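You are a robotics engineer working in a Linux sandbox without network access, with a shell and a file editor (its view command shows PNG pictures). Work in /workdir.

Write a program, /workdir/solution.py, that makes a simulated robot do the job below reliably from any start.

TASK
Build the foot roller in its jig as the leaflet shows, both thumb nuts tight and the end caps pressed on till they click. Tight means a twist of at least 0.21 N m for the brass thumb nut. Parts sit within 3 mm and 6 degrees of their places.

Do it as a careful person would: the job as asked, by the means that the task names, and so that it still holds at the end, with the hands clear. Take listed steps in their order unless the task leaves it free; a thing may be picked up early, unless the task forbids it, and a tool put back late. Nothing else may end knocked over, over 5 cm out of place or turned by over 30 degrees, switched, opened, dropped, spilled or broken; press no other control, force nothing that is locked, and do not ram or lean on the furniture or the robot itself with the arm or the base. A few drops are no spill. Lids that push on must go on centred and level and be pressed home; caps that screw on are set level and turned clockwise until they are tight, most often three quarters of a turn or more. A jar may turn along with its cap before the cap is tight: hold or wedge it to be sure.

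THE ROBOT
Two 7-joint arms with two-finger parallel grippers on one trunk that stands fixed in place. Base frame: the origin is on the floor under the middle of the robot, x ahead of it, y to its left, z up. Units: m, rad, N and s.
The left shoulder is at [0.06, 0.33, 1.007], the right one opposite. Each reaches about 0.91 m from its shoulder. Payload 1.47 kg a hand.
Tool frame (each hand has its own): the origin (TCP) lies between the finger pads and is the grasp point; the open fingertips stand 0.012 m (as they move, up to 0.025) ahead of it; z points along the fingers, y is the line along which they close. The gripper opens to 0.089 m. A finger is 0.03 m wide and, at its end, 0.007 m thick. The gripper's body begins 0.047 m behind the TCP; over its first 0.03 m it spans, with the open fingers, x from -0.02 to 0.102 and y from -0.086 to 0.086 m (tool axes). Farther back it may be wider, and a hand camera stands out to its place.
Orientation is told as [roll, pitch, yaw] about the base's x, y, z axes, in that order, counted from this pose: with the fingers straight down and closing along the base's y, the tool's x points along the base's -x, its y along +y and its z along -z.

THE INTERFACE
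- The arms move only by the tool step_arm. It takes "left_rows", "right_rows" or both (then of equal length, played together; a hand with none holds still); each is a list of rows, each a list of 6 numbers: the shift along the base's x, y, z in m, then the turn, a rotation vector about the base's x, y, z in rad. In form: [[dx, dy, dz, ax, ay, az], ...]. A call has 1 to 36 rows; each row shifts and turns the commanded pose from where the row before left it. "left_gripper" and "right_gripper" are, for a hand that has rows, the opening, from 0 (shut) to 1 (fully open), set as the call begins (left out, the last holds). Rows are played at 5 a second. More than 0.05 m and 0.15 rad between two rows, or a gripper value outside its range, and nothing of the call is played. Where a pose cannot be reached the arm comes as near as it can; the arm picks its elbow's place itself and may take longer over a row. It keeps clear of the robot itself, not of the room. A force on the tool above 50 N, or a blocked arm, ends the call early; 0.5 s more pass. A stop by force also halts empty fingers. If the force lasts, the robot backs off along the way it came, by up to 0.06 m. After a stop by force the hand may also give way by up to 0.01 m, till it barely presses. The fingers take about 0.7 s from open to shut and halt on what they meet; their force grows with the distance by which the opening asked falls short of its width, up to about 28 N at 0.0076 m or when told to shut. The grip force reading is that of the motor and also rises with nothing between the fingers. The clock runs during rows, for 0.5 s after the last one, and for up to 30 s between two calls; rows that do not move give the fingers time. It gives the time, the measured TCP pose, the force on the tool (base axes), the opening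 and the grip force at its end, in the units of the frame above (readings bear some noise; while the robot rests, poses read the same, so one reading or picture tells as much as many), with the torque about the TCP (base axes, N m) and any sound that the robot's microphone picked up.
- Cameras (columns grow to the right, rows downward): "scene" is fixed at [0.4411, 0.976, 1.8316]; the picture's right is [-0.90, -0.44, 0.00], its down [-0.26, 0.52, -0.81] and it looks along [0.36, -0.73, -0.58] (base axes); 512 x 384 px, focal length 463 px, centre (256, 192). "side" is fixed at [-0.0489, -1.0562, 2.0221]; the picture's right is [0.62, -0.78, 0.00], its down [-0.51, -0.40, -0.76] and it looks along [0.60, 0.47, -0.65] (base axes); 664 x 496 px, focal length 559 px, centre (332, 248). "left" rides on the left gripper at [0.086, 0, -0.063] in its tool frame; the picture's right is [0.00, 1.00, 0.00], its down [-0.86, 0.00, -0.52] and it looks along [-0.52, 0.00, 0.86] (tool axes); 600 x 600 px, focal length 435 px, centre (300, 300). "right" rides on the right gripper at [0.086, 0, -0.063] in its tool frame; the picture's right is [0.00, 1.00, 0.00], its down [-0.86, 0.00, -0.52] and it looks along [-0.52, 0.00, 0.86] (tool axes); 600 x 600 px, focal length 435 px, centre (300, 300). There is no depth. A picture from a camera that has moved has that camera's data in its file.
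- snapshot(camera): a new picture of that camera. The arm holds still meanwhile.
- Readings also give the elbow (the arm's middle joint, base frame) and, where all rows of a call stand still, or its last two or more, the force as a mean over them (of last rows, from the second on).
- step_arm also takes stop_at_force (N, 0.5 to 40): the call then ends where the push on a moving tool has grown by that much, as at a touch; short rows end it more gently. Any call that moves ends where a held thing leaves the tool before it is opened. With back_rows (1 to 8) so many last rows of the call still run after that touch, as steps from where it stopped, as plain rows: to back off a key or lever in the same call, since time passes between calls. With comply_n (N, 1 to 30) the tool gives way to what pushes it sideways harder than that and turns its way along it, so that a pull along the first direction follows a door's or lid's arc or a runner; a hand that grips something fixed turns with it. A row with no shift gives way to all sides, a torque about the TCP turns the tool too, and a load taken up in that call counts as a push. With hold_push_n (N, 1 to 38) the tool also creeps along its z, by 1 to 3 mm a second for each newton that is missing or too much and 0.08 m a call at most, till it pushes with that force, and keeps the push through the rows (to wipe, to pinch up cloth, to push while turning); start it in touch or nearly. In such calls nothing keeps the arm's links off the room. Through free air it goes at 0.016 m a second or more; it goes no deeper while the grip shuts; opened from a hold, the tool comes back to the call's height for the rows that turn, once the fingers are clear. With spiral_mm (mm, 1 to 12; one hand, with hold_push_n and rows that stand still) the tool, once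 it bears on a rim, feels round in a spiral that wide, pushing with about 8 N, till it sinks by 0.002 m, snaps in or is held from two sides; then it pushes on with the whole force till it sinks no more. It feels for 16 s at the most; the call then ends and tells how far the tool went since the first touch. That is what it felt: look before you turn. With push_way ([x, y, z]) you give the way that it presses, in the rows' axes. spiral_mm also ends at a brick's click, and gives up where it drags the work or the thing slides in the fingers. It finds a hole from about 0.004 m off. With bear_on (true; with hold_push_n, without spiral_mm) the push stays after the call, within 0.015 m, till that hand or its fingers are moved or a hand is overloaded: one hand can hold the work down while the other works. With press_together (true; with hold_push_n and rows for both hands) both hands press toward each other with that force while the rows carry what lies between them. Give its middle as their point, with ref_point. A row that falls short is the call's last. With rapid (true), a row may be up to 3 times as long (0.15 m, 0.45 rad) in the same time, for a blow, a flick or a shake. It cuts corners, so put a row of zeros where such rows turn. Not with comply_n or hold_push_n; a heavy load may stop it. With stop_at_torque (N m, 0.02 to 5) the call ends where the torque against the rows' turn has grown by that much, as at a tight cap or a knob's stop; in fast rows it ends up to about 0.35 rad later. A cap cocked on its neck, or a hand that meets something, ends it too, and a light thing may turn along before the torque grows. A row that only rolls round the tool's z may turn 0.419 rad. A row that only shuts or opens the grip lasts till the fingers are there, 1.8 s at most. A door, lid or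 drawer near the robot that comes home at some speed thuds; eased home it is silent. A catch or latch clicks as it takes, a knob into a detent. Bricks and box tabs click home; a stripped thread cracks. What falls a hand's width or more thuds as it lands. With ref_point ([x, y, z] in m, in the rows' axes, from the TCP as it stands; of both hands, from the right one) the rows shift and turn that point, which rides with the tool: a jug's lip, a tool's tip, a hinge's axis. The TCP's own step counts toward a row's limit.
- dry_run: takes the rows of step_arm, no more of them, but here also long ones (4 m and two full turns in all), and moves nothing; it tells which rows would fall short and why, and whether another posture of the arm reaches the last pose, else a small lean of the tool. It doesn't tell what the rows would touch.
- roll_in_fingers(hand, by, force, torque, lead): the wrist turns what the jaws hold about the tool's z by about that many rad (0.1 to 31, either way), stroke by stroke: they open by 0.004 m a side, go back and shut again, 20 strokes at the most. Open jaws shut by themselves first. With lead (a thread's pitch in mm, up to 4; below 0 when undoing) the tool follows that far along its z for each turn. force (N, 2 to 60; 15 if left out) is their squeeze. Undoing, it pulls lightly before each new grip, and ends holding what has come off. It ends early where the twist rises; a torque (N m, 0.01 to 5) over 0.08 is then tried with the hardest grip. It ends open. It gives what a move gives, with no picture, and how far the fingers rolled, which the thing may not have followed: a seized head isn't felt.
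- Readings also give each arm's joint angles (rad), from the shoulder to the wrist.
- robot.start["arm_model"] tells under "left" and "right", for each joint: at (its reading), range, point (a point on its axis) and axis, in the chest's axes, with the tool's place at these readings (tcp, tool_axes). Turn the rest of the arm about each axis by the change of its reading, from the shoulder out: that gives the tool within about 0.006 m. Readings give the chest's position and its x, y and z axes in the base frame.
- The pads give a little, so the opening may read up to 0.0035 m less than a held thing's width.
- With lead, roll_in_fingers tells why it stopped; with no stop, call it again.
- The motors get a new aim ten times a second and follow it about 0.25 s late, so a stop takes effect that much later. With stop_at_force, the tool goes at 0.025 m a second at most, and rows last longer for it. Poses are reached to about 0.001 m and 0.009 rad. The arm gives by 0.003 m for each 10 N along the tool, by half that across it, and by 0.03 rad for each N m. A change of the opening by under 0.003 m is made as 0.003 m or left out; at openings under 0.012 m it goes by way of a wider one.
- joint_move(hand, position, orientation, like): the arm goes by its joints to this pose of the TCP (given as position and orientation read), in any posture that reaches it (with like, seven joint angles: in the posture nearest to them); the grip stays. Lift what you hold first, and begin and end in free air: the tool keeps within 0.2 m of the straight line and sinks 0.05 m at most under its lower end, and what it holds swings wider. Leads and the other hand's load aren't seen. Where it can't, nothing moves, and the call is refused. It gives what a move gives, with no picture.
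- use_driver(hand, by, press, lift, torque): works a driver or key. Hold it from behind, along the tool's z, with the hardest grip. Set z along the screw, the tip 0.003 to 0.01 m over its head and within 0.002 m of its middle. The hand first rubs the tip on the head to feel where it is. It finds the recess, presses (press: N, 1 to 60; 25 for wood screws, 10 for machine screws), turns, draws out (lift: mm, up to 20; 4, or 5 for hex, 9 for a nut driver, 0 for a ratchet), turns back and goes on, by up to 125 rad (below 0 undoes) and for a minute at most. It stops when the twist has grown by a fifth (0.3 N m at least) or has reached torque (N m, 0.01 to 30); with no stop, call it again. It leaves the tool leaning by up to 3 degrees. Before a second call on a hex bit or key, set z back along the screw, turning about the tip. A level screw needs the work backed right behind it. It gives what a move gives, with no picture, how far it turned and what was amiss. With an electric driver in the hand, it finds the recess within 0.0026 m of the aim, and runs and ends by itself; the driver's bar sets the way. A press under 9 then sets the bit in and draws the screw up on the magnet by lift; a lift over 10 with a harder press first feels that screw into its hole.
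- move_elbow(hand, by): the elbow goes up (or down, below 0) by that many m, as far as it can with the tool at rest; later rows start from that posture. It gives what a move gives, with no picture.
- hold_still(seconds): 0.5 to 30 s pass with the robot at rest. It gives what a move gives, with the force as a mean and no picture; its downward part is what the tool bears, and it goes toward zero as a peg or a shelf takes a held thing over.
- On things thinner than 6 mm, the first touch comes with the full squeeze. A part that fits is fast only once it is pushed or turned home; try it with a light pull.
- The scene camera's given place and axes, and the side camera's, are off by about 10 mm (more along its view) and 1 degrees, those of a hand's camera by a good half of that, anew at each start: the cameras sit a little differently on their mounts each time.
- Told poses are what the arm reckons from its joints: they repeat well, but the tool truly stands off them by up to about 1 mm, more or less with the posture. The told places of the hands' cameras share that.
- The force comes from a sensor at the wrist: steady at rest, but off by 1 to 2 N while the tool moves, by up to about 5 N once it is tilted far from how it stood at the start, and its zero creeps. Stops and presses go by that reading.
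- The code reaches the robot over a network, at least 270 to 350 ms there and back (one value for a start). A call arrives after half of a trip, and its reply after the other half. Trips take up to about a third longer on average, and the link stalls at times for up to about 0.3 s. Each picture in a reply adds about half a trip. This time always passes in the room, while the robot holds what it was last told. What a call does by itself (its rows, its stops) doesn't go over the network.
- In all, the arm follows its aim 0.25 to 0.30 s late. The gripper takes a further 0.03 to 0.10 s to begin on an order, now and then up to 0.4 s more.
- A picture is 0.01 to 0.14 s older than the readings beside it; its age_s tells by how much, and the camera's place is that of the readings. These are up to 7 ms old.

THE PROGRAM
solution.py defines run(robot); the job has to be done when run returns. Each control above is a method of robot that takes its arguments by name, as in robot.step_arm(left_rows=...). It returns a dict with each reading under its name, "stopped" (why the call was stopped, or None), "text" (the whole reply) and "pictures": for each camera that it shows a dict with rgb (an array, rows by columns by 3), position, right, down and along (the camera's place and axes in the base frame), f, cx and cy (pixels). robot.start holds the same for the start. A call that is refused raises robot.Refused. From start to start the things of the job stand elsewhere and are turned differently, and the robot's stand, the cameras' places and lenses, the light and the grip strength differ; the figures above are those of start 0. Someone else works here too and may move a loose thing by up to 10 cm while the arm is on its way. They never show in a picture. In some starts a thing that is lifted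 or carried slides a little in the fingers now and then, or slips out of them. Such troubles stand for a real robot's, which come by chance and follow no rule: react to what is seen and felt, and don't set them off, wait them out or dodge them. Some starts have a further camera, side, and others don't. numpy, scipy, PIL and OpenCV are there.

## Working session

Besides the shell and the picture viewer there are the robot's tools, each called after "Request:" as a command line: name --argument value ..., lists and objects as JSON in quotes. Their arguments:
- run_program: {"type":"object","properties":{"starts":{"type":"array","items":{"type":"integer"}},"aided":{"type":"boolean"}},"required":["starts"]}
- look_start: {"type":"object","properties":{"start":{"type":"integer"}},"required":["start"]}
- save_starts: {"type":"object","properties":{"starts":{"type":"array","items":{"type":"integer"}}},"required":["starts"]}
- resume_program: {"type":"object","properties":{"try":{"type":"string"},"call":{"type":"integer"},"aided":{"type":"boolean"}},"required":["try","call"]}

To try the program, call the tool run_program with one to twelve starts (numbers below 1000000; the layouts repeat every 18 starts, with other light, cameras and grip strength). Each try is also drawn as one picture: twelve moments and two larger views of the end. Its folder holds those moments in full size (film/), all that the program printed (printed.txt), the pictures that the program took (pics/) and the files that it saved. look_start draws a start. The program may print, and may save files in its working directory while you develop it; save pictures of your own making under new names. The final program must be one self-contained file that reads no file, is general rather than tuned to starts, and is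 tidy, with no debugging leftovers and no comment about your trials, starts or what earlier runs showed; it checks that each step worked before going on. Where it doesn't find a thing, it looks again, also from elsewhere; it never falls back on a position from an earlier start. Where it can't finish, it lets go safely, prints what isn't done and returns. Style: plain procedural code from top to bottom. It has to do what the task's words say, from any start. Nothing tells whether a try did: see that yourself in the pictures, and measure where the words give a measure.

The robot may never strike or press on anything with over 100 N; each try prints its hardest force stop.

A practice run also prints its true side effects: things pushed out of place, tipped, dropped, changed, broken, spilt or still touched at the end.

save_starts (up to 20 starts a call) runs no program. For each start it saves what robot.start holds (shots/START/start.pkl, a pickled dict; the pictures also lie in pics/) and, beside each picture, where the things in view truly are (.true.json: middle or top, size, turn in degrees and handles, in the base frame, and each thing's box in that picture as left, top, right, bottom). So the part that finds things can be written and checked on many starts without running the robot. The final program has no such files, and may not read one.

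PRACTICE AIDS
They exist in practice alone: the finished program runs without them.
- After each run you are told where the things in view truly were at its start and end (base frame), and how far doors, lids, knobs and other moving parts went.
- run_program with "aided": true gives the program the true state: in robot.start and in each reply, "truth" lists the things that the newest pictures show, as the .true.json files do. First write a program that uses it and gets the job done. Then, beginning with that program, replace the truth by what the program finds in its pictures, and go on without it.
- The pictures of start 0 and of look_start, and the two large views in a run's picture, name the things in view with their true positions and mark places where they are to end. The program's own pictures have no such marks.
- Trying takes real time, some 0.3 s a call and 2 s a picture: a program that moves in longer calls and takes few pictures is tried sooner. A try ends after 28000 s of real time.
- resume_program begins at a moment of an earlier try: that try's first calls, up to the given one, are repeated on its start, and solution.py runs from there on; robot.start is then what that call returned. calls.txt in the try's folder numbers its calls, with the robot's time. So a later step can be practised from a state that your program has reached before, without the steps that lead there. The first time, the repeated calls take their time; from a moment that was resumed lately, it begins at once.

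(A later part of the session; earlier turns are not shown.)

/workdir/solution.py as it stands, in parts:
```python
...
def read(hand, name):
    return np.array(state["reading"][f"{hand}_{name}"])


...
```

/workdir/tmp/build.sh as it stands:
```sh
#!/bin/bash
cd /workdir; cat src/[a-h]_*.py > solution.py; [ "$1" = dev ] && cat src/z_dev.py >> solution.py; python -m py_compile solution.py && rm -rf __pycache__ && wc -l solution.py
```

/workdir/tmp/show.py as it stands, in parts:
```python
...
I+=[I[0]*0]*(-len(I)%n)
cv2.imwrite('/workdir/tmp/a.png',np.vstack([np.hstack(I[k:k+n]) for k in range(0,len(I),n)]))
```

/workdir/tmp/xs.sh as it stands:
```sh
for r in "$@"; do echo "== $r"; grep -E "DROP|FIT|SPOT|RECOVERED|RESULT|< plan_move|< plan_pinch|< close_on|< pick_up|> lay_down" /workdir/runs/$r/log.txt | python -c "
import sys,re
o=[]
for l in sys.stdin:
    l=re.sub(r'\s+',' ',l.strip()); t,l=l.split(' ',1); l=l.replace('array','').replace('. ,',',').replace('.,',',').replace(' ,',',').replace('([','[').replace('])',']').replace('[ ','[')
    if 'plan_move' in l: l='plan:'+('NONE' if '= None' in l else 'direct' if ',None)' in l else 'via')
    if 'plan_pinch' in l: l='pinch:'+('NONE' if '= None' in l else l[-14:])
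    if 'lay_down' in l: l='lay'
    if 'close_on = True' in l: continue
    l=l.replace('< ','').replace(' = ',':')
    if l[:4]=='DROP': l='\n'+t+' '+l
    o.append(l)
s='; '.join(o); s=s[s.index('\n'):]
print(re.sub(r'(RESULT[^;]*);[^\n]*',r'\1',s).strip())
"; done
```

```bash
cd /workdir && bash tmp/xs.sh 027_start{1,2,4} | cut -c1-1200; grep -c "" runs/027_start1/log.txt; grep -E "RESULT|< examine|< pick_up|< plan_move.*None cpu" runs/027_start1/log.txt | tail -12 | cut -c1-150
```

```text
== 027_start1
79.0 DROP cap [0.021 0.047] 0.37; plan:direct; FIT cap [14, 15] fit 90 1.03 true (90, [-1, 1, -0.], [-0.037, 0.103, 0.749]); plan:direct; pick_up:True; RECOVERED? cap True (0, [1.3, 0.1, -0.9]); lay; RESULT cap True 0 72 s
237.0 DROP nut [-0.039 0.046] 0.00; plan:direct; FIT nut [29, 30] fit 90 0.89 true (90, [1, 1, 1.], [-0.039, 0.063, 0.753]); plan:NONE; plan:NONE; FIT nut [31, 32] fit 90 0.92 true (90, [1, -0, 1.], [-0.039, 0.063, 0.753]); plan:NONE; pinch:0.016) cpu 0.7; lay; plan:direct; FIT nut [33, 34] fit 90 0.86 true (90, [2, -1, 1.], [-0.01, 0.124, 0.753]); plan:direct; pick_up:True; RECOVERED? nut True (1, [0.6, -0.8, -1.7]); lay; RESULT nut True 2 150 s
== 027_start2
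77.7 DROP cap [-0.051 0.052] 0.40; plan:direct; FIT cap [14, 15] fit 90 1.03 true (87, [0, -0, -0.], [-0.093, 0.106, 0.749]); plan:via; pick_up:True; lay; plan:direct; FIT cap [17, 18] fit 90 1.04 true (87, [-0, -0, -0.], [-0.001, 0.164, 0.749]); plan:direct; pick_up:True; RECOVERED? cap True (3, [0.7, 0.1, -1.3]); lay; RESULT cap True 1 124 s
256.8 DROP nut [0.086 0.062] 0.03; plan:direct; FIT nut [28, 29] fit 180 1.18 true (180, [-0, 0, 1.], [0.082, 0.108, 0.749]); plan:via; pick_up:True; lay; plan:direct; FIT nut [32, 33] fit 90 0.90 true (90, [0, -0, 1.], [0.059, 0.129, 0.753]); plan:direct; pick_up:True; RECOVERED? nut True (1, [-0.9, -0.4, -1. ]); lay; RESULT nut True 1 130 s
== 027_start4
87.3 DROP cap [0.046 0.058] 0.00; plan:NONE; FIT cap [14, 15] fit 0 0.97 true (0, [0, 1, -0.], [0.062, -0.059, 0.748]); plan:NONE; plan:NONE; FIT cap [16, 17] fit 90 1.07 true (0, [-0, 1, 1.], [0.062, -0.059, 0.748]); plan:NONE; pinch:NONE; pinch:NONE; plan:NONE; FIT cap [18, 19] fit 0 0.97 true (0, [1, 1, 0.], [0.062, -0.059, 0.748]); plan:NONE; pinch:NONE; pinch:NONE; plan:NONE; FIT cap [20, 21] fit 0 0.97 true (0, [0, 1, -0.], [0.062, -0.059, 0.748]); plan:NONE; plan:NONE; FIT cap [22, 23] fit 90 1.07 true (0, [-0, 1, 1.], [0.062, -0.059, 0.748]); plan:NONE; pinch:NONE; pinch:NONE; plan:NONE; FIT cap [24, 25] fit 0 0.96 true (0, [1, 1, 0.], [0.062, -0.059, 0.748]); plan:NONE; pinch:NONE; pinch:NONE; RESULT cap False 5 93 s
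230.1 DROP nut [-0.006 0.049] 0.00; plan:NONE; FIT nut [37, 38] fit 0 0.90 true (0, [0, 0, 0.], [-0.006, 0.049, 0.761]); plan:direct; pick_up:True; RECOVERED? nut True (1, [-1.3, -0.7, -1. ]); lay; RESULT nut True 0 88 s
415.1 DROP nut [-0.01 0.045] 0.33; plan:direct; FIT nut [57, 58] fit 180 1.18 true (180, [0, 0, 1.], [-0.008, 0.095, 0.75 ]); plan:via; pick_up:True; lay; plan:direct; FIT nut [61, 62] fit 90 0.92 true (90, [0, 1, 1.], [-0.002, 0.17, 0.754]); plan:direct; pick_up:True; RECOVERED? nut True (1, [-1.1, 0.1, 0.2]); lay; RESULT nut True 1 122 s
1519
 541.8 < plan_move nut P(0.6001 -0.1967 0.7537|z -0.74 0.68 0.00|x -0.00 -0.00 -1.00) = None cpu 3.2
 563.7 < examine = P(0.6179 -0.2269 0.7487|z -0.90 0.43 -0.00|x 0.00 -0.00 -1.00)
 563.7 < plan_move cap P(0.6179 -0.2269 0.7487|z -0.90 0.43 -0.00|x 0.00 -0.00 -1.00) = None cpu 0.2
 563.7   < plan_move cap P(0.6179 -0.2269 0.7487|z -0.90 0.43 -0.00|x 0.00 -0.00 -1.00) = None cpu 0.3
 583.4 < examine = P(0.6149 -0.2263 0.7487|z -0.91 0.42 0.00|x -0.00 0.00 -1.00)
 583.4 < plan_move cap P(0.6149 -0.2263 0.7487|z -0.91 0.42 0.00|x -0.00 0.00 -1.00) = None cpu 0.2
 583.4   < plan_move cap P(0.6149 -0.2263 0.7487|z -0.91 0.42 0.00|x -0.00 0.00 -1.00) = None cpu 0.2
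 599.9 < examine = P(0.6150 -0.2243 0.7487|z -0.91 0.41 0.00|x -0.00 0.00 -1.00)
 599.9 < plan_move cap P(0.6150 -0.2243 0.7487|z -0.91 0.41 0.00|x -0.00 0.00 -1.00) = None cpu 0.2
 599.9   < plan_move cap P(0.6150 -0.2243 0.7487|z -0.91 0.41 0.00|x -0.00 0.00 -1.00) = None cpu 0.3
 618.1 < examine = P(0.6152 -0.2245 0.7487|z -0.89 0.46 -0.00|x 0.00 -0.00 -1.00)
 618.1 < plan_move cap P(0.6152 -0.2245 0.7487|z -0.89 0.46 -0.00|x 0.00 -0.00 -1.00) = None cpu 0.2
```

```bash
cd /workdir && rm -rf tmp/src_rev8 && cp -r src tmp/src_rev8 && tmp/build.sh && cp solution.py tmp/sol_rev8_clean.py && awk 'length>120{print FILENAME": "FNR": "length}' solution.py; python -m pyflakes solution.py 2>&1 | head; python - <<'EOF'
import ast,re
s=open('/workdir/solution.py').read(); t=ast.parse(s)
names=[n.name for n in t.body if isinstance(n,ast.FunctionDef)]+[x.id for n in t.body if isinstance(n,ast.Assign) for tg in n.targets for x in ast.walk(tg) if isinstance(x,ast.Name)]+[a.asname or a.name for n in t.body if isinstance(n,(ast.Import,ast.ImportFrom)) for a in n.names]
used={x.id for x in ast.walk(t) if isinstance(x,ast.Name) and isinstance(x.ctx,ast.Load)}
print('unused',[n for n in names if n not in used])
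import builtins
stored={x.id for x in ast.walk(t) if isinstance(x,ast.Name) and isinstance(x.ctx,ast.Store)}|{a.arg for a in ast.walk(t) if isinstance(a,ast.arg)}|{n.name for n in ast.walk(t) if isinstance(n,ast.FunctionDef)}
print('undefined',used-stored-set(names)-set(dir(builtins)))
EOF
```

```text
1458 solution.py
python3.13: No module named pyflakes
unused ['run']
undefined {'trouble'}
```

Request:
run_program --starts '[152,153,154,155,156,157,158,159,160,161,162,163]'

```text
start 152: the program ran to its end; ended at 1618 s after 796 calls; force stops 0; side effects: none; picture: runs/028_start152/film.png
truly, at the start (base frame, m): ribbed roller middle [0.652, 0.307, 0.768], turned -92.0 degrees; studded roller middle [0.806, 0.206, 0.759], turned 79.0 degrees; studded roller middle [0.678, -0.441, 0.768], turned -90.0 degrees; ribbed roller middle [0.645, 0.094, 0.768], turned -92.0 degrees; studded roller middle [0.678, -0.299, 0.768], turned -90.0 degrees; jade roller middle [0.65, 0.236, 0.768], turned -92.0 degrees; jade roller middle [0.723, 0.163, 0.768], turned -92.0 degrees; studded roller middle [0.672, -0.585, 0.759], turned -7.0 degrees; ribbed roller middle [0.728, 0.305, 0.768], turned -92.0 degrees; studded roller middle [0.678, -0.37, 0.768], turned -90.0 degrees; studded roller middle [0.647, 0.165, 0.768], turned -92.0 degrees; ribbed roller middle [0.743, 0.085, 0.768], turned -128.0 degrees; side bar middle [0.76, -0.405, 0.757], turned -90.0 degrees; brass thumb nut middle [0.608, -0.299, 0.758], turned 90.0 degrees; black end cap middle [0.608, -0.441, 0.757], turned 90.0 degrees; brass thumb nut middle [0.608, -0.37, 0.758], turned 90.0 degrees
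truly, at the end (base frame, m): ribbed roller middle [0.73, -0.169, 0.863], turned -132.0 degrees; studded roller middle [0.73, -0.077, 0.863], turned 63.0 degrees; studded roller middle [0.73, -0.169, 0.825], turned -21.0 degrees; ribbed roller middle [0.73, -0.169, 0.787], turned -77.0 degrees; studded roller middle [0.73, -0.077, 0.787], turned -84.0 degrees; jade roller middle [0.73, -0.123, 0.825], turned -91.0 degrees; jade roller middle [0.73, -0.077, 0.825], turned -140.0 degrees; studded roller middle [0.73, -0.123, 0.863], turned 1.0 degrees; ribbed roller middle [0.732, -0.031, 0.863], turned -155.0 degrees; studded roller middle [0.73, -0.123, 0.787], turned -51.0 degrees; studded roller middle [0.731, -0.031, 0.825], turned -91.0 degrees; ribbed roller middle [0.731, -0.031, 0.787], turned -100.0 degrees; side bar middle [0.73, -0.099, 0.893], turned -91.0 degrees; brass thumb nut middle [0.731, -0.031, 0.91], turned 99.0 degrees; brass thumb nut middle [0.73, -0.169, 0.91], turned 103.0 degrees
The foot roller is built.

start 153: the program ran to its end; ended at 1438 s after 735 calls; force stops 0; side effects: none; picture: runs/028_start153/film.png
truly, at the start (base frame, m): ribbed roller middle [0.575, 0.202, 0.768], turned -123.0 degrees; studded roller middle [0.682, 0.209, 0.768], turned 22.0 degrees; studded roller middle [0.628, -0.541, 0.768], turned -90.0 degrees; ribbed roller middle [0.602, -0.002, 0.768], turned -90.0 degrees; studded roller middle [0.628, -0.399, 0.768], turned -90.0 degrees; jade roller middle [0.602, 0.14, 0.768], turned -90.0 degrees; jade roller middle [0.678, 0.069, 0.768], turned -90.0 degrees; studded roller middle [0.612, -0.629, 0.768], turned 175.0 degrees; ribbed roller middle [0.743, 0.081,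 0.759], turned -93.0 degrees; studded roller middle [0.628, -0.47, 0.768], turned -90.0 degrees; studded roller middle [0.602, 0.069, 0.768], turned -90.0 degrees; ribbed roller middle [0.706, -0.013, 0.768], turned 54.0 degrees; side bar middle [0.71, -0.505, 0.757], turned -90.0 degrees; brass thumb nut middle [0.558, -0.399, 0.758], turned 90.0 degrees; black end cap middle [0.558, -0.541, 0.757], turned 90.0 degrees; brass thumb nut middle [0.558, -0.47, 0.758], turned 90.0 degrees
truly, at the end (base frame, m): ribbed roller middle [0.68, -0.269, 0.863], turned -150.0 degrees; studded roller middle [0.68, -0.177, 0.863], turned -26.0 degrees; studded roller middle [0.68, -0.27, 0.825], turned -117.0 degrees; ribbed roller middle [0.68, -0.269, 0.787], turned 169.0 degrees; studded roller middle [0.68, -0.177, 0.787], turned -47.0 degrees; jade roller middle [0.68, -0.223, 0.825], turned -113.0 degrees; jade roller middle [0.68, -0.176, 0.825], turned -50.0 degrees; studded roller middle [0.68, -0.223, 0.863], turned -79.0 degrees; ribbed roller middle [0.681, -0.131, 0.863], turned -136.0 degrees; studded roller middle [0.68, -0.223, 0.787], turned 33.0 degrees; studded roller middle [0.681, -0.131, 0.825], turned -60.0 degrees; ribbed roller middle [0.68, -0.13, 0.787], turned 85.0 degrees; side bar middle [0.68, -0.199, 0.893], turned -90.0 degrees; brass thumb nut middle [0.68, -0.131, 0.91], turned 93.0 degrees; brass thumb nut middle [0.68, -0.269, 0.91], turned 94.0 degrees; side bar board middle [0.64, -0.505, 0.744], turned -90.0 degrees
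The foot roller is built.

start 154: the program ran to its end; ended at 1593 s after 780 calls; force stops 0; side effects: none; picture: runs/028_start154/film.png
truly, at the start (base frame, m): ribbed roller middle [0.615, 0.411, 0.768], turned -96.0 degrees; studded roller middle [0.684, 0.333, 0.768], turned -96.0 degrees; studded roller middle [0.625, -0.329, 0.768], turned 60.0 degrees; ribbed roller middle [0.595, 0.199, 0.768], turned -96.0 degrees; studded roller middle [0.628, -0.199, 0.768], turned -90.0 degrees; jade roller middle [0.618, 0.352, 0.768], turned 97.0 degrees; jade roller middle [0.748, 0.254, 0.759], turned -74.0 degrees; studded roller middle [0.614, -0.401, 0.768], turned 176.0 degrees; ribbed roller middle [0.703, 0.414, 0.768], turned 26.0 degrees; studded roller middle [0.628, -0.27, 0.768], turned -90.0 degrees; studded roller middle [0.602, 0.27, 0.768], turned -96.0 degrees; ribbed roller middle [0.671, 0.192, 0.768], turned -96.0 degrees; side bar middle [0.71, -0.305, 0.757], turned -90.0 degrees; brass thumb nut middle [0.558, -0.199, 0.758], turned 90.0 degrees; black end cap middle [0.558, -0.341, 0.757], turned 90.0 degrees; brass thumb nut middle [0.558, -0.27, 0.758], turned 90.0 degrees
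truly, at the end (base frame, m): ribbed roller middle [0.68, -0.069, 0.863], turned -153.0 degrees; studded roller middle [0.681, 0.023, 0.863], turned -162.0 degrees; studded roller middle [0.68, -0.07, 0.825], turned 125.0 degrees; ribbed roller middle [0.679, -0.069, 0.787], turned -101.0 degrees; studded roller middle [0.68, 0.022, 0.787], turned -87.0 degrees; jade roller middle [0.68, -0.023, 0.825], turned 83.0 degrees; jade roller middle [0.68, 0.023, 0.825], turned -111.0 degrees; studded roller middle [0.68, -0.024, 0.863], turned -127.0 degrees; ribbed roller middle [0.68, 0.069, 0.863], turned -39.0 degrees; studded roller middle [0.68, -0.024, 0.787], turned -77.0 degrees; studded roller middle [0.68, 0.069, 0.825], turned -78.0 degrees; ribbed roller middle [0.681, 0.069, 0.787], turned -83.0 degrees; side bar middle [0.681, 0.0, 0.893], turned -90.0 degrees; brass thumb nut middle [0.68, 0.069, 0.91], turned 111.0 degrees; black end cap middle [0.68, 0.023, 0.909], turned 115.0 degrees; brass thumb nut middle [0.68, -0.069, 0.91], turned 88.0 degrees
The foot roller is built.

start 155: the program ran to its end; ended at 1448 s after 733 calls; force stops 0; side effects: none; picture: runs/028_start155/film.png
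truly, at the start (base frame, m): ribbed roller middle [0.602, 0.211, 0.768], turned -90.0 degrees; studded roller middle [0.678, 0.14, 0.768], turned -90.0 degrees; studded roller middle [0.642, -0.554, 0.768], turned 176.0 degrees; ribbed roller middle [0.602, -0.002, 0.768], turned -90.0 degrees; studded roller middle [0.628, -0.399, 0.768], turned -90.0 degrees; jade roller middle [0.602, 0.14, 0.768], turned -90.0 degrees; jade roller middle [0.678, 0.069, 0.768], turned -90.0 degrees; studded roller middle [0.628, -0.612, 0.768], turned -90.0 degrees; ribbed roller middle [0.734, 0.218, 0.763], turned 100.0 degrees; studded roller middle [0.628, -0.47, 0.768], turned -90.0 degrees; studded roller middle [0.602, 0.069, 0.768], turned -90.0 degrees; ribbed roller middle [0.697, -0.009, 0.768], turned -123.0 degrees; side bar middle [0.71, -0.505, 0.757], turned -90.0 degrees; brass thumb nut middle [0.558, -0.399, 0.758], turned 90.0 degrees; black end cap middle [0.558, -0.541, 0.757], turned 90.0 degrees; brass thumb nut middle [0.558, -0.47, 0.758], turned 90.0 degrees
truly, at the end (base frame, m): ribbed roller middle [0.679, -0.269, 0.863], turned 170.0 degrees; studded roller middle [0.68, -0.177, 0.863], turned -75.0 degrees; studded roller middle [0.679, -0.269, 0.825], turned 80.0 degrees; ribbed roller middle [0.679, -0.269, 0.787], turned 172.0 degrees; studded roller middle [0.68, -0.178, 0.787], turned -68.0 degrees; jade roller middle [0.68, -0.224, 0.825], turned -89.0 degrees; jade roller middle [0.68, -0.177, 0.825], turned -77.0 degrees; studded roller middle [0.68, -0.223, 0.863], turned -16.0 degrees; ribbed roller middle [0.68, -0.131, 0.863], turned 51.0 degrees; studded roller middle [0.68, -0.223, 0.787], turned -7.0 degrees; studded roller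 middle [0.68, -0.131, 0.825], turned -53.0 degrees; ribbed roller middle [0.679, -0.131, 0.787], turned -88.0 degrees; side bar middle [0.68, -0.201, 0.893], turned -90.0 degrees; brass thumb nut middle [0.68, -0.131, 0.91], turned 108.0 degrees; black end cap middle [0.68, -0.177, 0.909], turned 125.0 degrees; brass thumb nut middle [0.68, -0.269, 0.91], turned 102.0 degrees
The foot roller is built.

start 156: the program ran to its end; ended at 1561 s after 802 calls; force stops 0; side effects: none; picture: runs/028_start156/film.png
truly, at the start (base frame, m): ribbed roller middle [0.746, 0.253, 0.759], turned -117.0 degrees; studded roller middle [0.67, 0.278, 0.768], turned -91.0 degrees; studded roller middle [0.628, -0.391, 0.768], turned -90.0 degrees; ribbed roller middle [0.591, 0.137, 0.768], turned -91.0 degrees; studded roller middle [0.628, -0.249, 0.768], turned -90.0 degrees; jade roller middle [0.594, 0.279, 0.768], turned -91.0 degrees; jade roller middle [0.655, 0.211, 0.768], turned 84.0 degrees; studded roller middle [0.628, -0.462, 0.768], turned -90.0 degrees; ribbed roller middle [0.573, 0.335, 0.768], turned -15.0 degrees; studded roller middle [0.628, -0.32, 0.768], turned -90.0 degrees; studded roller middle [0.733, 0.371, 0.759], turned 170.0 degrees; ribbed roller middle [0.667, 0.136, 0.768], turned -91.0 degrees; side bar middle [0.71, -0.355, 0.757], turned -90.0 degrees; brass thumb nut middle [0.558, -0.249, 0.758], turned 90.0 degrees; black end cap middle [0.558, -0.391, 0.757], turned 90.0 degrees; brass thumb nut middle [0.558, -0.32, 0.758], turned 90.0 degrees
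truly, at the end (base frame, m): ribbed roller middle [0.68, 0.019, 0.863], turned -171.0 degrees; studded roller middle [0.681, 0.018, 0.825], turned 60.0 degrees; studded roller middle [0.68, -0.12, 0.825], turned -24.0 degrees; ribbed roller middle [0.68, -0.119, 0.787], turned -120.0 degrees; studded roller middle [0.681, -0.027, 0.787], turned -53.0 degrees; jade roller middle [0.68, -0.074, 0.825], turned -119.0 degrees; jade roller middle [0.68, -0.027, 0.825], turned 35.0 degrees; studded roller middle [0.68, -0.073, 0.863], turned -20.0 degrees; ribbed roller middle [0.68, -0.119, 0.863], turned -50.0 degrees; studded roller middle [0.68, -0.073, 0.787], turned -57.0 degrees; studded roller middle [0.68, -0.027, 0.863], turned 117.0 degrees; ribbed roller middle [0.68, 0.019, 0.787], turned -118.0 degrees; side bar middle [0.68, -0.05, 0.893], turned -90.0 degrees; brass thumb nut middle [0.681, 0.019, 0.91], turned -33.0 degrees; black end cap middle [0.68, -0.027, 0.909], turned 129.0 degrees; brass thumb nut middle [0.68, -0.119, 0.91], turned 97.0 degrees
The foot roller is built.

start 157: the program ran to its end; ended at 1395 s after 704 calls; force stops 0; side effects: none; picture: runs/028_start157/film.png
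truly, at the start (base frame, m): ribbed roller middle [0.615, 0.353, 0.768], turned -93.0 degrees; studded roller middle [0.714, 0.277, 0.768], turned -91.0 degrees; studded roller middle [0.628, -0.391, 0.768], turned -90.0 degrees; ribbed roller middle [0.604, 0.141, 0.768], turned -93.0 degrees; studded roller middle [0.628, -0.249, 0.768], turned -90.0 degrees; jade roller middle [0.611, 0.283, 0.768], turned -93.0 degrees; jade roller middle [0.703, 0.211, 0.768], turned 110.0 degrees; studded roller middle [0.628, -0.462, 0.768], turned -90.0 degrees; ribbed roller middle [0.713, 0.338, 0.768], turned 55.0 degrees; studded roller middle [0.628, -0.32, 0.768], turned -90.0 degrees; studded roller middle [0.607, 0.212, 0.768], turned -93.0 degrees; ribbed roller middle [0.679, 0.137, 0.768], turned -93.0 degrees; side bar middle [0.71, -0.355, 0.757], turned -90.0 degrees; brass thumb nut middle [0.558, -0.249, 0.758], turned 90.0 degrees; black end cap middle [0.558, -0.391, 0.757], turned 90.0 degrees; brass thumb nut middle [0.558, -0.32, 0.758], turned 90.0 degrees
truly, at the end (base frame, m): studded roller middle [0.68, -0.027, 0.863], turned -153.0 degrees; studded roller middle [0.68, -0.119, 0.825], turned -11.0 degrees; ribbed roller middle [0.681, 0.019, 0.787], turned -27.0 degrees; studded roller middle [0.681, -0.027, 0.787], turned -59.0 degrees; jade roller middle [0.68, -0.073, 0.825], turned -128.0 degrees; jade roller middle [0.68, -0.028, 0.825], turned 101.0 degrees; studded roller middle [0.68, -0.073, 0.863], turned -8.0 degrees; ribbed roller middle [0.68, 0.018, 0.863], turned -61.0 degrees; studded roller middle [0.681, -0.073, 0.787], turned -11.0 degrees; studded roller middle [0.68, 0.019, 0.825], turned -102.0 degrees; ribbed roller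 middle [0.681, -0.12, 0.787], turned -146.0 degrees; side bar middle [0.681, -0.05, 0.893], turned -90.0 degrees; brass thumb nut middle [0.681, 0.019, 0.91], turned 104.0 degrees; black end cap middle [0.681, -0.027, 0.909], turned 129.0 degrees; brass thumb nut middle [0.68, -0.119, 0.91], turned 92.0 degrees; black end cap middle [0.68, -0.073, 0.909], turned 130.0 degrees
The foot roller is built.

start 158: the program ran to its end; ended at 1471 s after 719 calls; force stops 0; side effects: none; picture: runs/028_start158/film.png
truly, at the start (base frame, m): ribbed roller middle [0.459, 0.303, 0.764], turned -171.0 degrees; studded roller middle [0.604, 0.238, 0.768], turned 159.0 degrees; studded roller middle [0.505, -0.438, 0.768], turned -117.0 degrees; ribbed roller middle [0.51, 0.098, 0.768], turned -90.0 degrees; studded roller middle [0.528, -0.299, 0.768], turned -90.0 degrees; jade roller middle [0.532, 0.281, 0.768], turned -36.0 degrees; jade roller middle [0.614, 0.167, 0.768], turned 47.0 degrees; studded roller middle [0.515, -0.584, 0.759], turned -173.0 degrees; ribbed roller middle [0.62, 0.322, 0.768], turned -75.0 degrees; studded roller middle [0.528, -0.37, 0.768], turned -90.0 degrees; studded roller middle [0.51, 0.169, 0.768], turned -90.0 degrees; ribbed roller middle [0.586, 0.098, 0.768], turned -90.0 degrees; side bar middle [0.614, -0.464, 0.757], turned -106.0 degrees; brass thumb nut middle [0.458, -0.299, 0.758], turned 90.0 degrees; black end cap middle [0.437, -0.421, 0.757], turned 111.0 degrees; brass thumb nut middle [0.458, -0.37, 0.758], turned 90.0 degrees
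truly, at the end (base frame, m): ribbed roller middle [0.581, -0.031, 0.863], turned 172.0 degrees; studded roller middle [0.581, -0.078, 0.863], turned 111.0 degrees; studded roller middle [0.58, -0.17, 0.825], turned -45.0 degrees; ribbed roller middle [0.58, -0.169, 0.787], turned -102.0 degrees; studded roller middle [0.581, -0.077, 0.787], turned -103.0 degrees; jade roller middle [0.58, -0.124, 0.825], turned -86.0 degrees; jade roller middle [0.581, -0.077, 0.825], turned 11.0 degrees; studded roller middle [0.58, -0.124, 0.863], turned -72.0 degrees; ribbed roller middle [0.58, -0.17, 0.863], turned -123.0 degrees; studded roller middle [0.58, -0.123, 0.787], turned -48.0 degrees; studded roller middle [0.581, -0.031, 0.825], turned -107.0 degrees; ribbed roller middle [0.581, -0.032, 0.787], turned -75.0 degrees; side bar middle [0.58, -0.101, 0.893], turned -91.0 degrees; brass thumb nut middle [0.581, -0.032, 0.91], turned 97.0 degrees; brass thumb nut middle [0.58, -0.17, 0.91], turned 104.0 degrees; side bar board middle [0.54, -0.405, 0.744], turned -90.0 degrees
The foot roller is built.

start 159: the program ran to its end; ended at 1754 s after 874 calls; force stops 0; side effects: none; picture: runs/028_start159/film.png
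truly, at the start (base frame, m): ribbed roller middle [0.652, 0.361, 0.768], turned -90.0 degrees; studded roller middle [0.746, 0.29, 0.768], turned -12.0 degrees; studded roller middle [0.678, -0.391, 0.768], turned -90.0 degrees; ribbed roller middle [0.652, 0.148, 0.768], turned -90.0 degrees; studded roller middle [0.678, -0.249, 0.768], turned -90.0 degrees; jade roller middle [0.662, 0.294, 0.768], turned -19.0 degrees; jade roller middle [0.715, 0.209, 0.768], turned 167.0 degrees; studded roller middle [0.678, -0.462, 0.768], turned -90.0 degrees; ribbed roller middle [0.728, 0.361, 0.768], turned -90.0 degrees; studded roller middle [0.678, -0.32, 0.768], turned -90.0 degrees; studded roller middle [0.652, 0.219, 0.768], turned -90.0 degrees; ribbed roller middle [0.728, 0.148, 0.768], turned -90.0 degrees; side bar middle [0.774, -0.331, 0.757], turned 104.0 degrees; brass thumb nut middle [0.608, -0.249, 0.758], turned 90.0 degrees; black end cap middle [0.608, -0.391, 0.757], turned 90.0 degrees; brass thumb nut middle [0.608, -0.32, 0.758], turned 90.0 degrees
truly, at the end (base frame, m): ribbed roller middle [0.729, -0.119, 0.863], turned -155.0 degrees; studded roller middle [0.73, -0.028, 0.863], turned -68.0 degrees; studded roller middle [0.729, -0.119, 0.825], turned 36.0 degrees; ribbed roller middle [0.729, -0.12, 0.787], turned -50.0 degrees; studded roller middle [0.731, -0.028, 0.787], turned -62.0 degrees; jade roller middle [0.73, -0.074, 0.825], turned -24.0 degrees; jade roller middle [0.73, -0.028, 0.825], turned -171.0 degrees; studded roller middle [0.73, -0.074, 0.863], turned 13.0 degrees; ribbed roller middle [0.731, 0.018, 0.863], turned -148.0 degrees; studded roller middle [0.729, -0.074, 0.787], turned -70.0 degrees; studded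 roller middle [0.731, 0.019, 0.825], turned -133.0 degrees; ribbed roller middle [0.731, 0.018, 0.787], turned -100.0 degrees; side bar middle [0.73, -0.05, 0.893], turned -91.0 degrees; brass thumb nut middle [0.731, 0.018, 0.91], turned 39.0 degrees; brass thumb nut middle [0.73, -0.12, 0.91], turned 85.0 degrees
The foot roller is built.

start 160: the program ran to its end; ended at 2341 s after 1153 calls; force stops 0; side effects: none; picture: runs/028_start160/film.png
truly, at the start (base frame, m): ribbed roller middle [0.552, 0.261, 0.768], turned -90.0 degrees; studded roller middle [0.706, 0.173, 0.759], turned 85.0 degrees; studded roller middle [0.578, -0.491, 0.768], turned -90.0 degrees; ribbed roller middle [0.552, 0.048, 0.768], turned -90.0 degrees; studded roller middle [0.578, -0.349, 0.768], turned -90.0 degrees; jade roller middle [0.552, 0.19, 0.768], turned -90.0 degrees; jade roller middle [0.628, 0.119, 0.768], turned -90.0 degrees; studded roller middle [0.578, -0.562, 0.768], turned -90.0 degrees; ribbed roller middle [0.628, 0.261, 0.768], turned -90.0 degrees; studded roller middle [0.578, -0.42, 0.768], turned -90.0 degrees; studded roller middle [0.552, 0.119, 0.768], turned -90.0 degrees; ribbed roller middle [0.628, 0.048, 0.768], turned -90.0 degrees; side bar middle [0.66, -0.455, 0.757], turned -90.0 degrees; brass thumb nut middle [0.508, -0.349, 0.758], turned 90.0 degrees; black end cap middle [0.5, -0.521, 0.757], turned -157.0 degrees; brass thumb nut middle [0.508, -0.42, 0.758], turned 90.0 degrees
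truly, at the end (base frame, m): ribbed roller middle [0.632, -0.22, 0.863], turned -130.0 degrees; studded roller middle [0.631, -0.128, 0.863], turned -15.0 degrees; studded roller middle [0.632, -0.219, 0.825], turned 17.0 degrees; ribbed roller middle [0.631, -0.219, 0.787], turned -105.0 degrees; studded roller middle [0.631, -0.127, 0.787], turned -68.0 degrees; jade roller middle [0.631, -0.173, 0.825], turned -114.0 degrees; jade roller middle [0.631, -0.128, 0.825], turned -135.0 degrees; studded roller middle [0.631, -0.173, 0.863], turned -12.0 degrees; ribbed roller middle [0.631, -0.081, 0.863], turned -134.0 degrees; studded roller middle [0.632, -0.174, 0.787], turned -16.0 degrees; studded roller middle [0.632, -0.082, 0.825], turned -95.0 degrees; ribbed roller middle [0.631, -0.082, 0.787], turned -103.0 degrees; side bar middle [0.631, -0.15, 0.893], turned -90.0 degrees; brass thumb nut middle [0.631, -0.082, 0.91], turned 98.0 degrees; black end cap middle [0.598, -0.136, 0.761], turned -90.0 degrees; brass thumb nut middle [0.631, -0.22, 0.91], turned 108.0 degrees
Stopped because no loose end cap is found. Not done: right end cap.

start 161: the program ran to its end; ended at 1587 s after 785 calls; force stops 0; side effects: none; picture: runs/028_start161/film.png
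truly, at the start (base frame, m): ribbed roller middle [0.58, 0.348, 0.768], turned 107.0 degrees; studded roller middle [0.685, 0.292, 0.768], turned -36.0 degrees; studded roller middle [0.628, -0.391, 0.768], turned -90.0 degrees; ribbed roller middle [0.599, 0.143, 0.768], turned -89.0 degrees; studded roller middle [0.628, -0.249, 0.768], turned -90.0 degrees; jade roller middle [0.596, 0.285, 0.768], turned -89.0 degrees; jade roller middle [0.709, 0.202, 0.768], turned 92.0 degrees; studded roller middle [0.614, -0.535, 0.759], turned -2.0 degrees; ribbed roller middle [0.683, 0.36, 0.768], turned 2.0 degrees; studded roller middle [0.628, -0.32, 0.768], turned -90.0 degrees; studded roller middle [0.598, 0.214, 0.768], turned -89.0 degrees; ribbed roller middle [0.675, 0.144, 0.768], turned -89.0 degrees; side bar middle [0.71, -0.355, 0.757], turned -90.0 degrees; brass thumb nut middle [0.558, -0.249, 0.758], turned 90.0 degrees; black end cap middle [0.558, -0.391, 0.757], turned 90.0 degrees; brass thumb nut middle [0.558, -0.32, 0.758], turned 90.0 degrees
truly, at the end (base frame, m): ribbed roller middle [0.681, -0.12, 0.863], turned 59.0 degrees; studded roller middle [0.681, -0.027, 0.863], turned -99.0 degrees; studded roller middle [0.681, -0.12, 0.825], turned -21.0 degrees; ribbed roller middle [0.681, -0.119, 0.787], turned -101.0 degrees; studded roller middle [0.681, -0.028, 0.787], turned -64.0 degrees; jade roller middle [0.682, -0.074, 0.825], turned -98.0 degrees; jade roller middle [0.681, -0.028, 0.825], turned 43.0 degrees; studded roller middle [0.681, -0.074, 0.863], turned -144.0 degrees; ribbed roller middle [0.681, 0.018, 0.863], turned -106.0 degrees; studded roller middle [0.682, -0.074, 0.787], turned -42.0 degrees; studded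 roller middle [0.681, 0.018, 0.825], turned -96.0 degrees; ribbed roller middle [0.681, 0.018, 0.787], turned -75.0 degrees; side bar middle [0.681, -0.051, 0.893], turned -90.0 degrees; brass thumb nut middle [0.681, 0.018, 0.91], turned -59.0 degrees; black end cap middle [0.681, -0.028, 0.909], turned 126.0 degrees; brass thumb nut middle [0.681, -0.12, 0.91], turned 112.0 degrees
The foot roller is built.

start 162: the program ran to its end; ended at 1804 s after 869 calls; force stops 0; side effects: none; picture: runs/028_start162/film.png
truly, at the start (base frame, m): ribbed roller middle [0.648, 0.2, 0.768], turned -81.0 degrees; studded roller middle [0.734, 0.142, 0.768], turned -81.0 degrees; studded roller middle [0.678, -0.541, 0.768], turned -90.0 degrees; ribbed roller middle [0.682, -0.011, 0.768], turned -81.0 degrees; studded roller middle [0.678, -0.399, 0.768], turned -90.0 degrees; jade roller middle [0.628, 0.129, 0.768], turned -136.0 degrees; jade roller middle [0.764, 0.067, 0.768], turned -168.0 degrees; studded roller middle [0.678, -0.612, 0.768], turned -90.0 degrees; ribbed roller middle [0.705, 0.201, 0.768], turned 94.0 degrees; studded roller middle [0.678, -0.47, 0.768], turned -90.0 degrees; studded roller middle [0.671, 0.06, 0.768], turned -81.0 degrees; ribbed roller middle [0.757, 0.001, 0.768], turned -81.0 degrees; side bar middle [0.76, -0.505, 0.757], turned -90.0 degrees; brass thumb nut middle [0.608, -0.399, 0.758], turned 90.0 degrees; black end cap middle [0.587, -0.522, 0.757], turned 134.0 degrees; brass thumb nut middle [0.608, -0.47, 0.758], turned 90.0 degrees
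truly, at the end (base frame, m): ribbed roller middle [0.729, -0.27, 0.863], turned -174.0 degrees; studded roller middle [0.73, -0.178, 0.863], turned -40.0 degrees; studded roller middle [0.729, -0.27, 0.825], turned -80.0 degrees; ribbed roller middle [0.729, -0.27, 0.787], turned -177.0 degrees; studded roller middle [0.73, -0.178, 0.787], turned 34.0 degrees; jade roller middle [0.729, -0.224, 0.825], turned -107.0 degrees; jade roller middle [0.73, -0.178, 0.825], turned -132.0 degrees; studded roller middle [0.729, -0.224, 0.863], turned -13.0 degrees; ribbed roller middle [0.729, -0.132, 0.863], turned 48.0 degrees; studded roller middle [0.729, -0.224, 0.787], turned 32.0 degrees; studded roller middle [0.729, -0.132, 0.825], turned -67.0 degrees; ribbed roller middle [0.73, -0.132, 0.787], turned -88.0 degrees; side bar middle [0.73, -0.201, 0.893], turned -90.0 degrees; brass thumb nut middle [0.73, -0.132, 0.91], turned 160.0 degrees; brass thumb nut middle [0.73, -0.27, 0.91], turned 58.0 degrees; side bar board middle [0.69, -0.505, 0.744], turned -90.0 degrees
The foot roller is built.

start 163: the program ran to its end; ended at 1543 s after 804 calls; force stops 0; side effects: none; picture: runs/028_start163/film.png
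truly, at the start (base frame, m): ribbed roller middle [0.652, 0.211, 0.768], turned -90.0 degrees; studded roller middle [0.728, 0.14, 0.768], turned -90.0 degrees; studded roller middle [0.678, -0.541, 0.768], turned -90.0 degrees; ribbed roller middle [0.652, -0.002, 0.768], turned -90.0 degrees; studded roller middle [0.678, -0.399, 0.768], turned -90.0 degrees; jade roller middle [0.652, 0.14, 0.768], turned -90.0 degrees; jade roller middle [0.796, 0.09, 0.759], turned 103.0 degrees; studded roller middle [0.657, -0.611, 0.768], turned -168.0 degrees; ribbed roller middle [0.751, 0.197, 0.768], turned -177.0 degrees; studded roller middle [0.678, -0.47, 0.768], turned -90.0 degrees; studded roller middle [0.652, 0.069, 0.768], turned -90.0 degrees; ribbed roller middle [0.728, -0.002, 0.768], turned -90.0 degrees; side bar middle [0.76, -0.505, 0.757], turned -90.0 degrees; brass thumb nut middle [0.608, -0.399, 0.758], turned 90.0 degrees; black end cap middle [0.611, -0.523, 0.757], turned -103.0 degrees; brass thumb nut middle [0.608, -0.47, 0.758], turned 90.0 degrees
truly, at the end (base frame, m): ribbed roller middle [0.73, -0.269, 0.863], turned -168.0 degrees; studded roller middle [0.73, -0.177, 0.863], turned -45.0 degrees; studded roller middle [0.729, -0.269, 0.825], turned -82.0 degrees; ribbed roller middle [0.729, -0.269, 0.787], turned 159.0 degrees; studded roller middle [0.729, -0.177, 0.787], turned 4.0 degrees; jade roller middle [0.729, -0.222, 0.825], turned -73.0 degrees; jade roller middle [0.73, -0.176, 0.825], turned 123.0 degrees; studded roller middle [0.73, -0.222, 0.863], turned -87.0 degrees; ribbed roller middle [0.73, -0.131, 0.863], turned 61.0 degrees; studded roller middle [0.73, -0.223, 0.787], turned -57.0 degrees; studded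 roller middle [0.73, -0.131, 0.825], turned -61.0 degrees; ribbed roller middle [0.73, -0.131, 0.787], turned -89.0 degrees; side bar middle [0.729, -0.2, 0.893], turned -90.0 degrees; brass thumb nut middle [0.73, -0.131, 0.91], turned 104.0 degrees; brass thumb nut middle [0.729, -0.269, 0.91], turned 92.0 degrees; side bar board middle [0.69, -0.505, 0.744], turned -90.0 degrees
The foot roller is built.
```

```bash
cd /workdir && cmp solution.py tmp/sol_rev8_clean.py && echo same; cat tmp/clean.py; cat tmp/t27.py; ls runs/028_start160 runs/028_start160/film; head -c 700 runs/028_start160/calls.txt; echo; tail -n 3 runs/028_start160/calls.txt | cut -c1-400
```

```text
same
# loads the pictures of a run of the clean build and repeats its first survey
from rec import *
import json,os
def load_clean(run):
    P={}
    for f in sorted(glob.glob(f'/workdir/runs/{run}/pics/*.json'),key=lambda f:int(os.path.basename(f).split('_')[0])):
        n,h=os.path.basename(f)[:-5].split('_')[:2]
        if h in SIDE and int(n): 
            p={k:np.array(v) if isinstance(v,list) else v for k,v in json.load(open(f)).items()}; p['file']=f[:-4]+'png'; p['n']=int(n); P[len(P)]=(h,p)
    state.update(reading={'chest position':[0,0,1.0067]},loose=[],built=[],**{n:np.zeros(MAP_SHAPE,np.uint8) for n in('table','tray','plate','leaflet')})
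    for h,ks in (('right',(0,1,2)),('left',(3,4,5))):
        m,t,q=calibrate([pic(P,k) for k in ks]); state[h]=dict(mount=m,lookup=material_lookup(t),failed=[],table=t); state[h]['tool from camera']=np.linalg.inv(pose(CAMERA_AT+TOLD[h],CAMERA_AXES)); print(h,(m[:3,3]-CAMERA_AT)*1000,t,round(q,2))
    V=[view(P,k) for k in range(6)]
    state['jig']=[j for v in V if (j:=find_jig(v)) is not None][-1]; print(measure_rods(view(P,6),range(4),state['jig'],.022),state['jig'][:3,3])
    fill(state['tray'],jig_solids()[0],1); fill(state['plate'],jig_solids()[0],1)
    for v in V: extend_maps(v)
    for v in V: update_loose_parts(v)
    return P
def pic(P,k): return dict(P[k][1],rgb=cv2.imread(P[k][1]['file'])[...,::-1].copy())
def view(P,k,w=FULL_OPENING): return make_view(P[k][0],pic(P,k),w)
def tool_of(P,k):
    p=P[k][1]; return pose(p['position'],np.c_[p['right'],p['down'],p['along']])@state[P[k][0]]['tool from camera']
def both(P,k,w=FULL_OPENING,size=400): return np.vstack([cv2.resize(i,(size,size),interpolation=cv2.INTER_AREA) for i in (pic(P,k)['rgb'],COL[view(P,k,w)['material']])])
TOLD={'left':np.array([-.75,.87,-.67])/1000,'right':np.array([1.1,.28,-1.07])/1000}
def idx(P,n): return next(k for k in P if P[k][1]['n']==n)
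# torque traces in final_twist, minus the open-finger zero afterwards
import re,glob,sys,numpy as np
for f in sorted(sum((glob.glob('/workdir/runs/%s_*/log.txt'%a) for a in sys.argv[1:]),[])):
    cur=None
    for l in open(f):
        m=re.search(r'> final_twist \w+ \[(.*)\]',l)
        if m: cur=(np.array(m[1].split(),float),[]); continue
        if cur and '< final_twist' in l:
            T=np.array(cur[1]); z0,z1=T[:6,0].mean(),T[-6:,0].mean(); g=T[7:-7]
            if float(l.split('=')[1])>.1: print(f[14:26],l.split('=')[1].strip(),'grip %.0f'%g[:,1].mean(),'zero %.2f>%.2f'%(z0,z1),'n',len(g),'last',(g[-5:,0]-z1).round(2))
            cur=None
        m=re.search(r'(\S+) (\S+) (\S+) e\(.*F \[(.*?)\] Tz (\S+) w \S+ (\S+)',l)
        if cur and m:
            p=np.array(m.group(1,2,3),float); F=np.array(m[4].split(','),float)
            cur[1].append((float(m[5])+np.cross(p-cur[0],F)[2],float(m[6])))
runs/028_start160:
calls.txt
film
film.png
pics
printed.txt
solution.py

runs/028_start160/film:
00_0s.png
01_55s.png
02_126s.png
03_203s.png
04_327s.png
05_511s.png
06_783s.png
07_966s.png
08_1195s.png
09_1472s.png
10_1914s.png
11_2341s.png
1 1.1 s step_arm
2 4.3 s joint_move
3 7.3 s joint_move
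4 7.8 s snapshot
5 9.8 s joint_move
6 10.1 s snapshot
7 12.9 s joint_move
8 13.2 s snapshot
9 15.2 s step_arm
10 18.5 s joint_move
11 21.4 s joint_move
12 21.8 s snapshot
13 24.4 s joint_move
14 24.8 s snapshot
15 26.5 s joint_move
16 26.8 s snapshot
17 32.2 s joint_move
18 35.9 s joint_move
19 36.2 s snapshot
20 43.4 s joint_move
21 46.4 s joint_move
22 46.8 s snapshot
23 49.2 s joint_move
24 49.5 s snapshot
25 51.9 s step_arm
26 55.2 s joint_move
27 59.5 s joint_move
28 62.7 s step_arm
29 63.1 s snapshot
30 64.6 s step_arm
31 67.9 s step_arm
32 69.9 s step_arm
33 70.4 s snapshot
34 71.0 s dry_run
35 75.5 s step_arm
36 75.9 s snapshot
3
1151 2335.3 s joint_move
1152 2335.7 s snapshot
1153 2340.5 s joint_move
```

```bash
cd /workdir && for r in runs/028_start*; do echo "$r snaps $(grep -ci 'snap[^s]' $r/calls.txt) thuds $(grep -ci thud $r/calls.txt) cracks $(grep -ci crack $r/calls.txt) left-tool $(grep -ciE 'left the|leaves|slipp' $r/calls.txt) pics $(ls $r/pics/*.png | wc -l)"; done
```

```text
runs/028_start152 snaps 0 thuds 0 cracks 0 left-tool 0 pics 131
runs/028_start153 snaps 0 thuds 0 cracks 0 left-tool 0 pics 114
runs/028_start154 snaps 0 thuds 0 cracks 0 left-tool 0 pics 122
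runs/028_start155 snaps 0 thuds 0 cracks 0 left-tool 0 pics 116
runs/028_start156 snaps 0 thuds 0 cracks 0 left-tool 0 pics 124
runs/028_start157 snaps 0 thuds 0 cracks 0 left-tool 0 pics 114
runs/028_start158 snaps 0 thuds 0 cracks 0 left-tool 0 pics 108
runs/028_start159 snaps 0 thuds 0 cracks 0 left-tool 0 pics 155
runs/028_start160 snaps 0 thuds 0 cracks 0 left-tool 0 pics 262
runs/028_start161 snaps 0 thuds 0 cracks 0 left-tool 0 pics 125
runs/028_start162 snaps 0 thuds 0 cracks 0 left-tool 0 pics 143
runs/028_start163 snaps 0 thuds 0 cracks 0 left-tool 0 pics 131
```

```bash
cd /workdir && python - <<'EOF'
import cv2,glob,json
for f in ['runs/028_start152/film.png',sorted(glob.glob('runs/028_start152/film/*'))[-1]]: print(f,cv2.imread(f).shape)
print(sorted(glob.glob('runs/028_start152/pics/000*')), sorted(glob.glob('runs/028_start152/pics/*'),key=lambda f:int(f.split('/')[-1].split('_')[0]))[-4:])
EOF
```

```text
runs/028_start152/film.png (1000, 1280, 3)
runs/028_start152/film/11_1618s.png (400, 640, 3)
['runs/028_start152/pics/000_left.json', 'runs/028_start152/pics/000_left.png', 'runs/028_start152/pics/000_right.json', 'runs/028_start152/pics/000_right.png', 'runs/028_start152/pics/000_scene.json', 'runs/028_start152/pics/000_scene.png', 'runs/028_start152/pics/000_side.json', 'runs/028_start152/pics/000_side.png'] ['runs/028_start152/pics/836_right.png', 'runs/028_start152/pics/836_right.json', 'runs/028_start152/pics/839_right.png', 'runs/028_start152/pics/839_right.json']
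```

View /workdir/runs/028_start160/film.png

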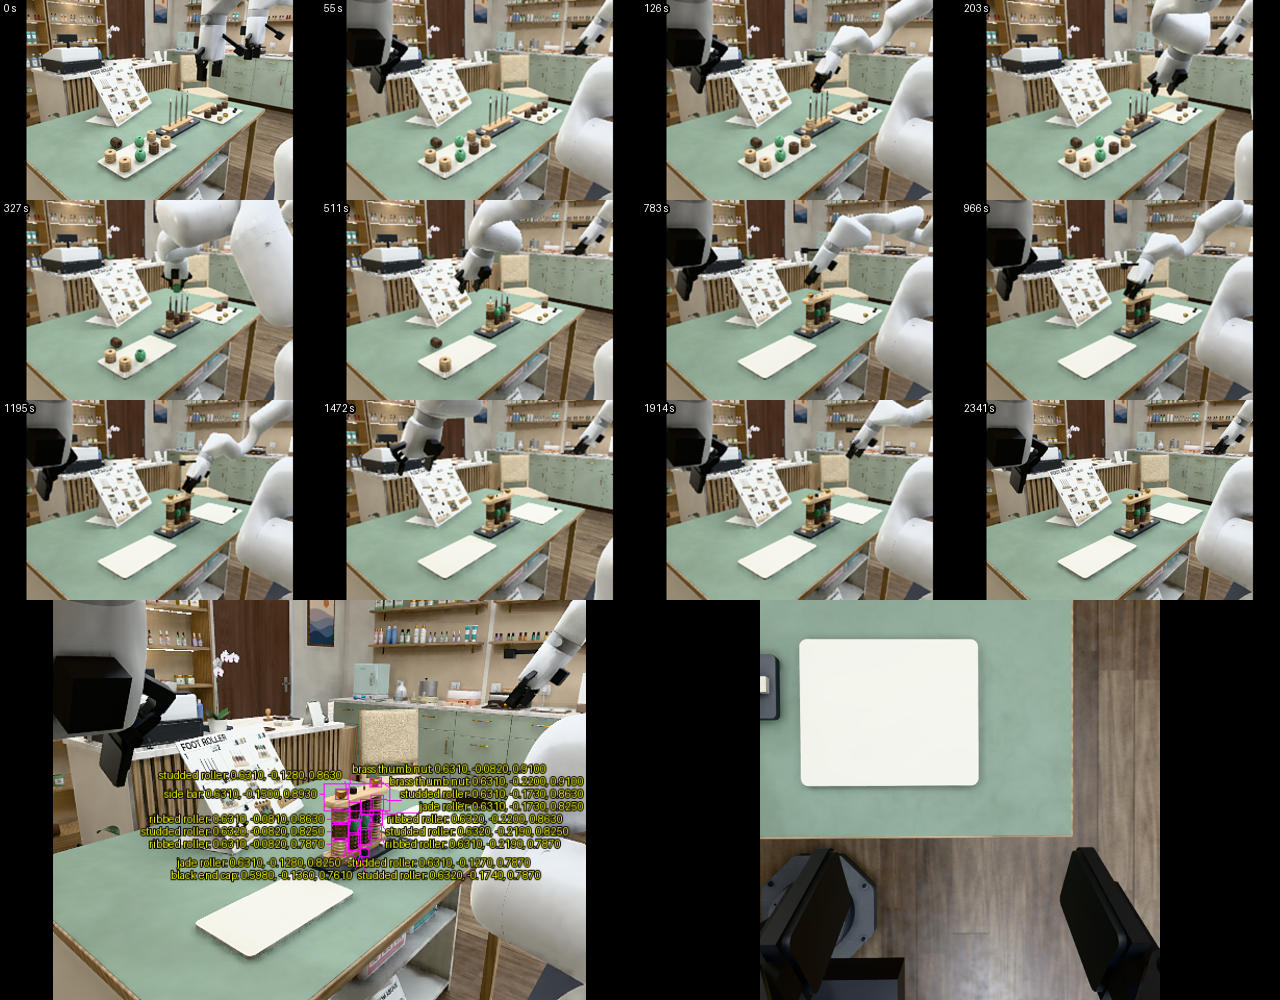

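```bash
cd /workdir && cat > tmp/ends.py <<'EOF'
import cv2,glob,sys,numpy as np
I=[]
for r in sorted(glob.glob('/workdir/runs/%s_start*'%sys.argv[1])):
    im=cv2.imread(sorted(glob.glob(r+'/film/*'))[-1]); b,g,rr=np.moveaxis(im.astype(float),2,0)
    m=((g>1.6*rr+8)&(g>b*1.1)&(g>45)).astype(np.float32); m[:150]=0
    y,x=np.unravel_index(cv2.GaussianBlur(m,(0,0),9).argmax(),m.shape); k=2.6
    o=cv2.warpAffine(im,np.array([[k,0,160-k*x],[0,k,185-k*y]]),(320,320),flags=cv2.INTER_CUBIC); cv2.putText(o,r[-3:],(4,18),0,.6,(0,0,255),2); I.append(o)
I+=[I[0]*0]*(-len(I)%4)
cv2.imwrite('/workdir/tmp/a.png',np.vstack([np.hstack(I[k:k+4]) for k in range(0,len(I),4)]))
EOF
python tmp/ends.py 028
```

```text
(no output)
```

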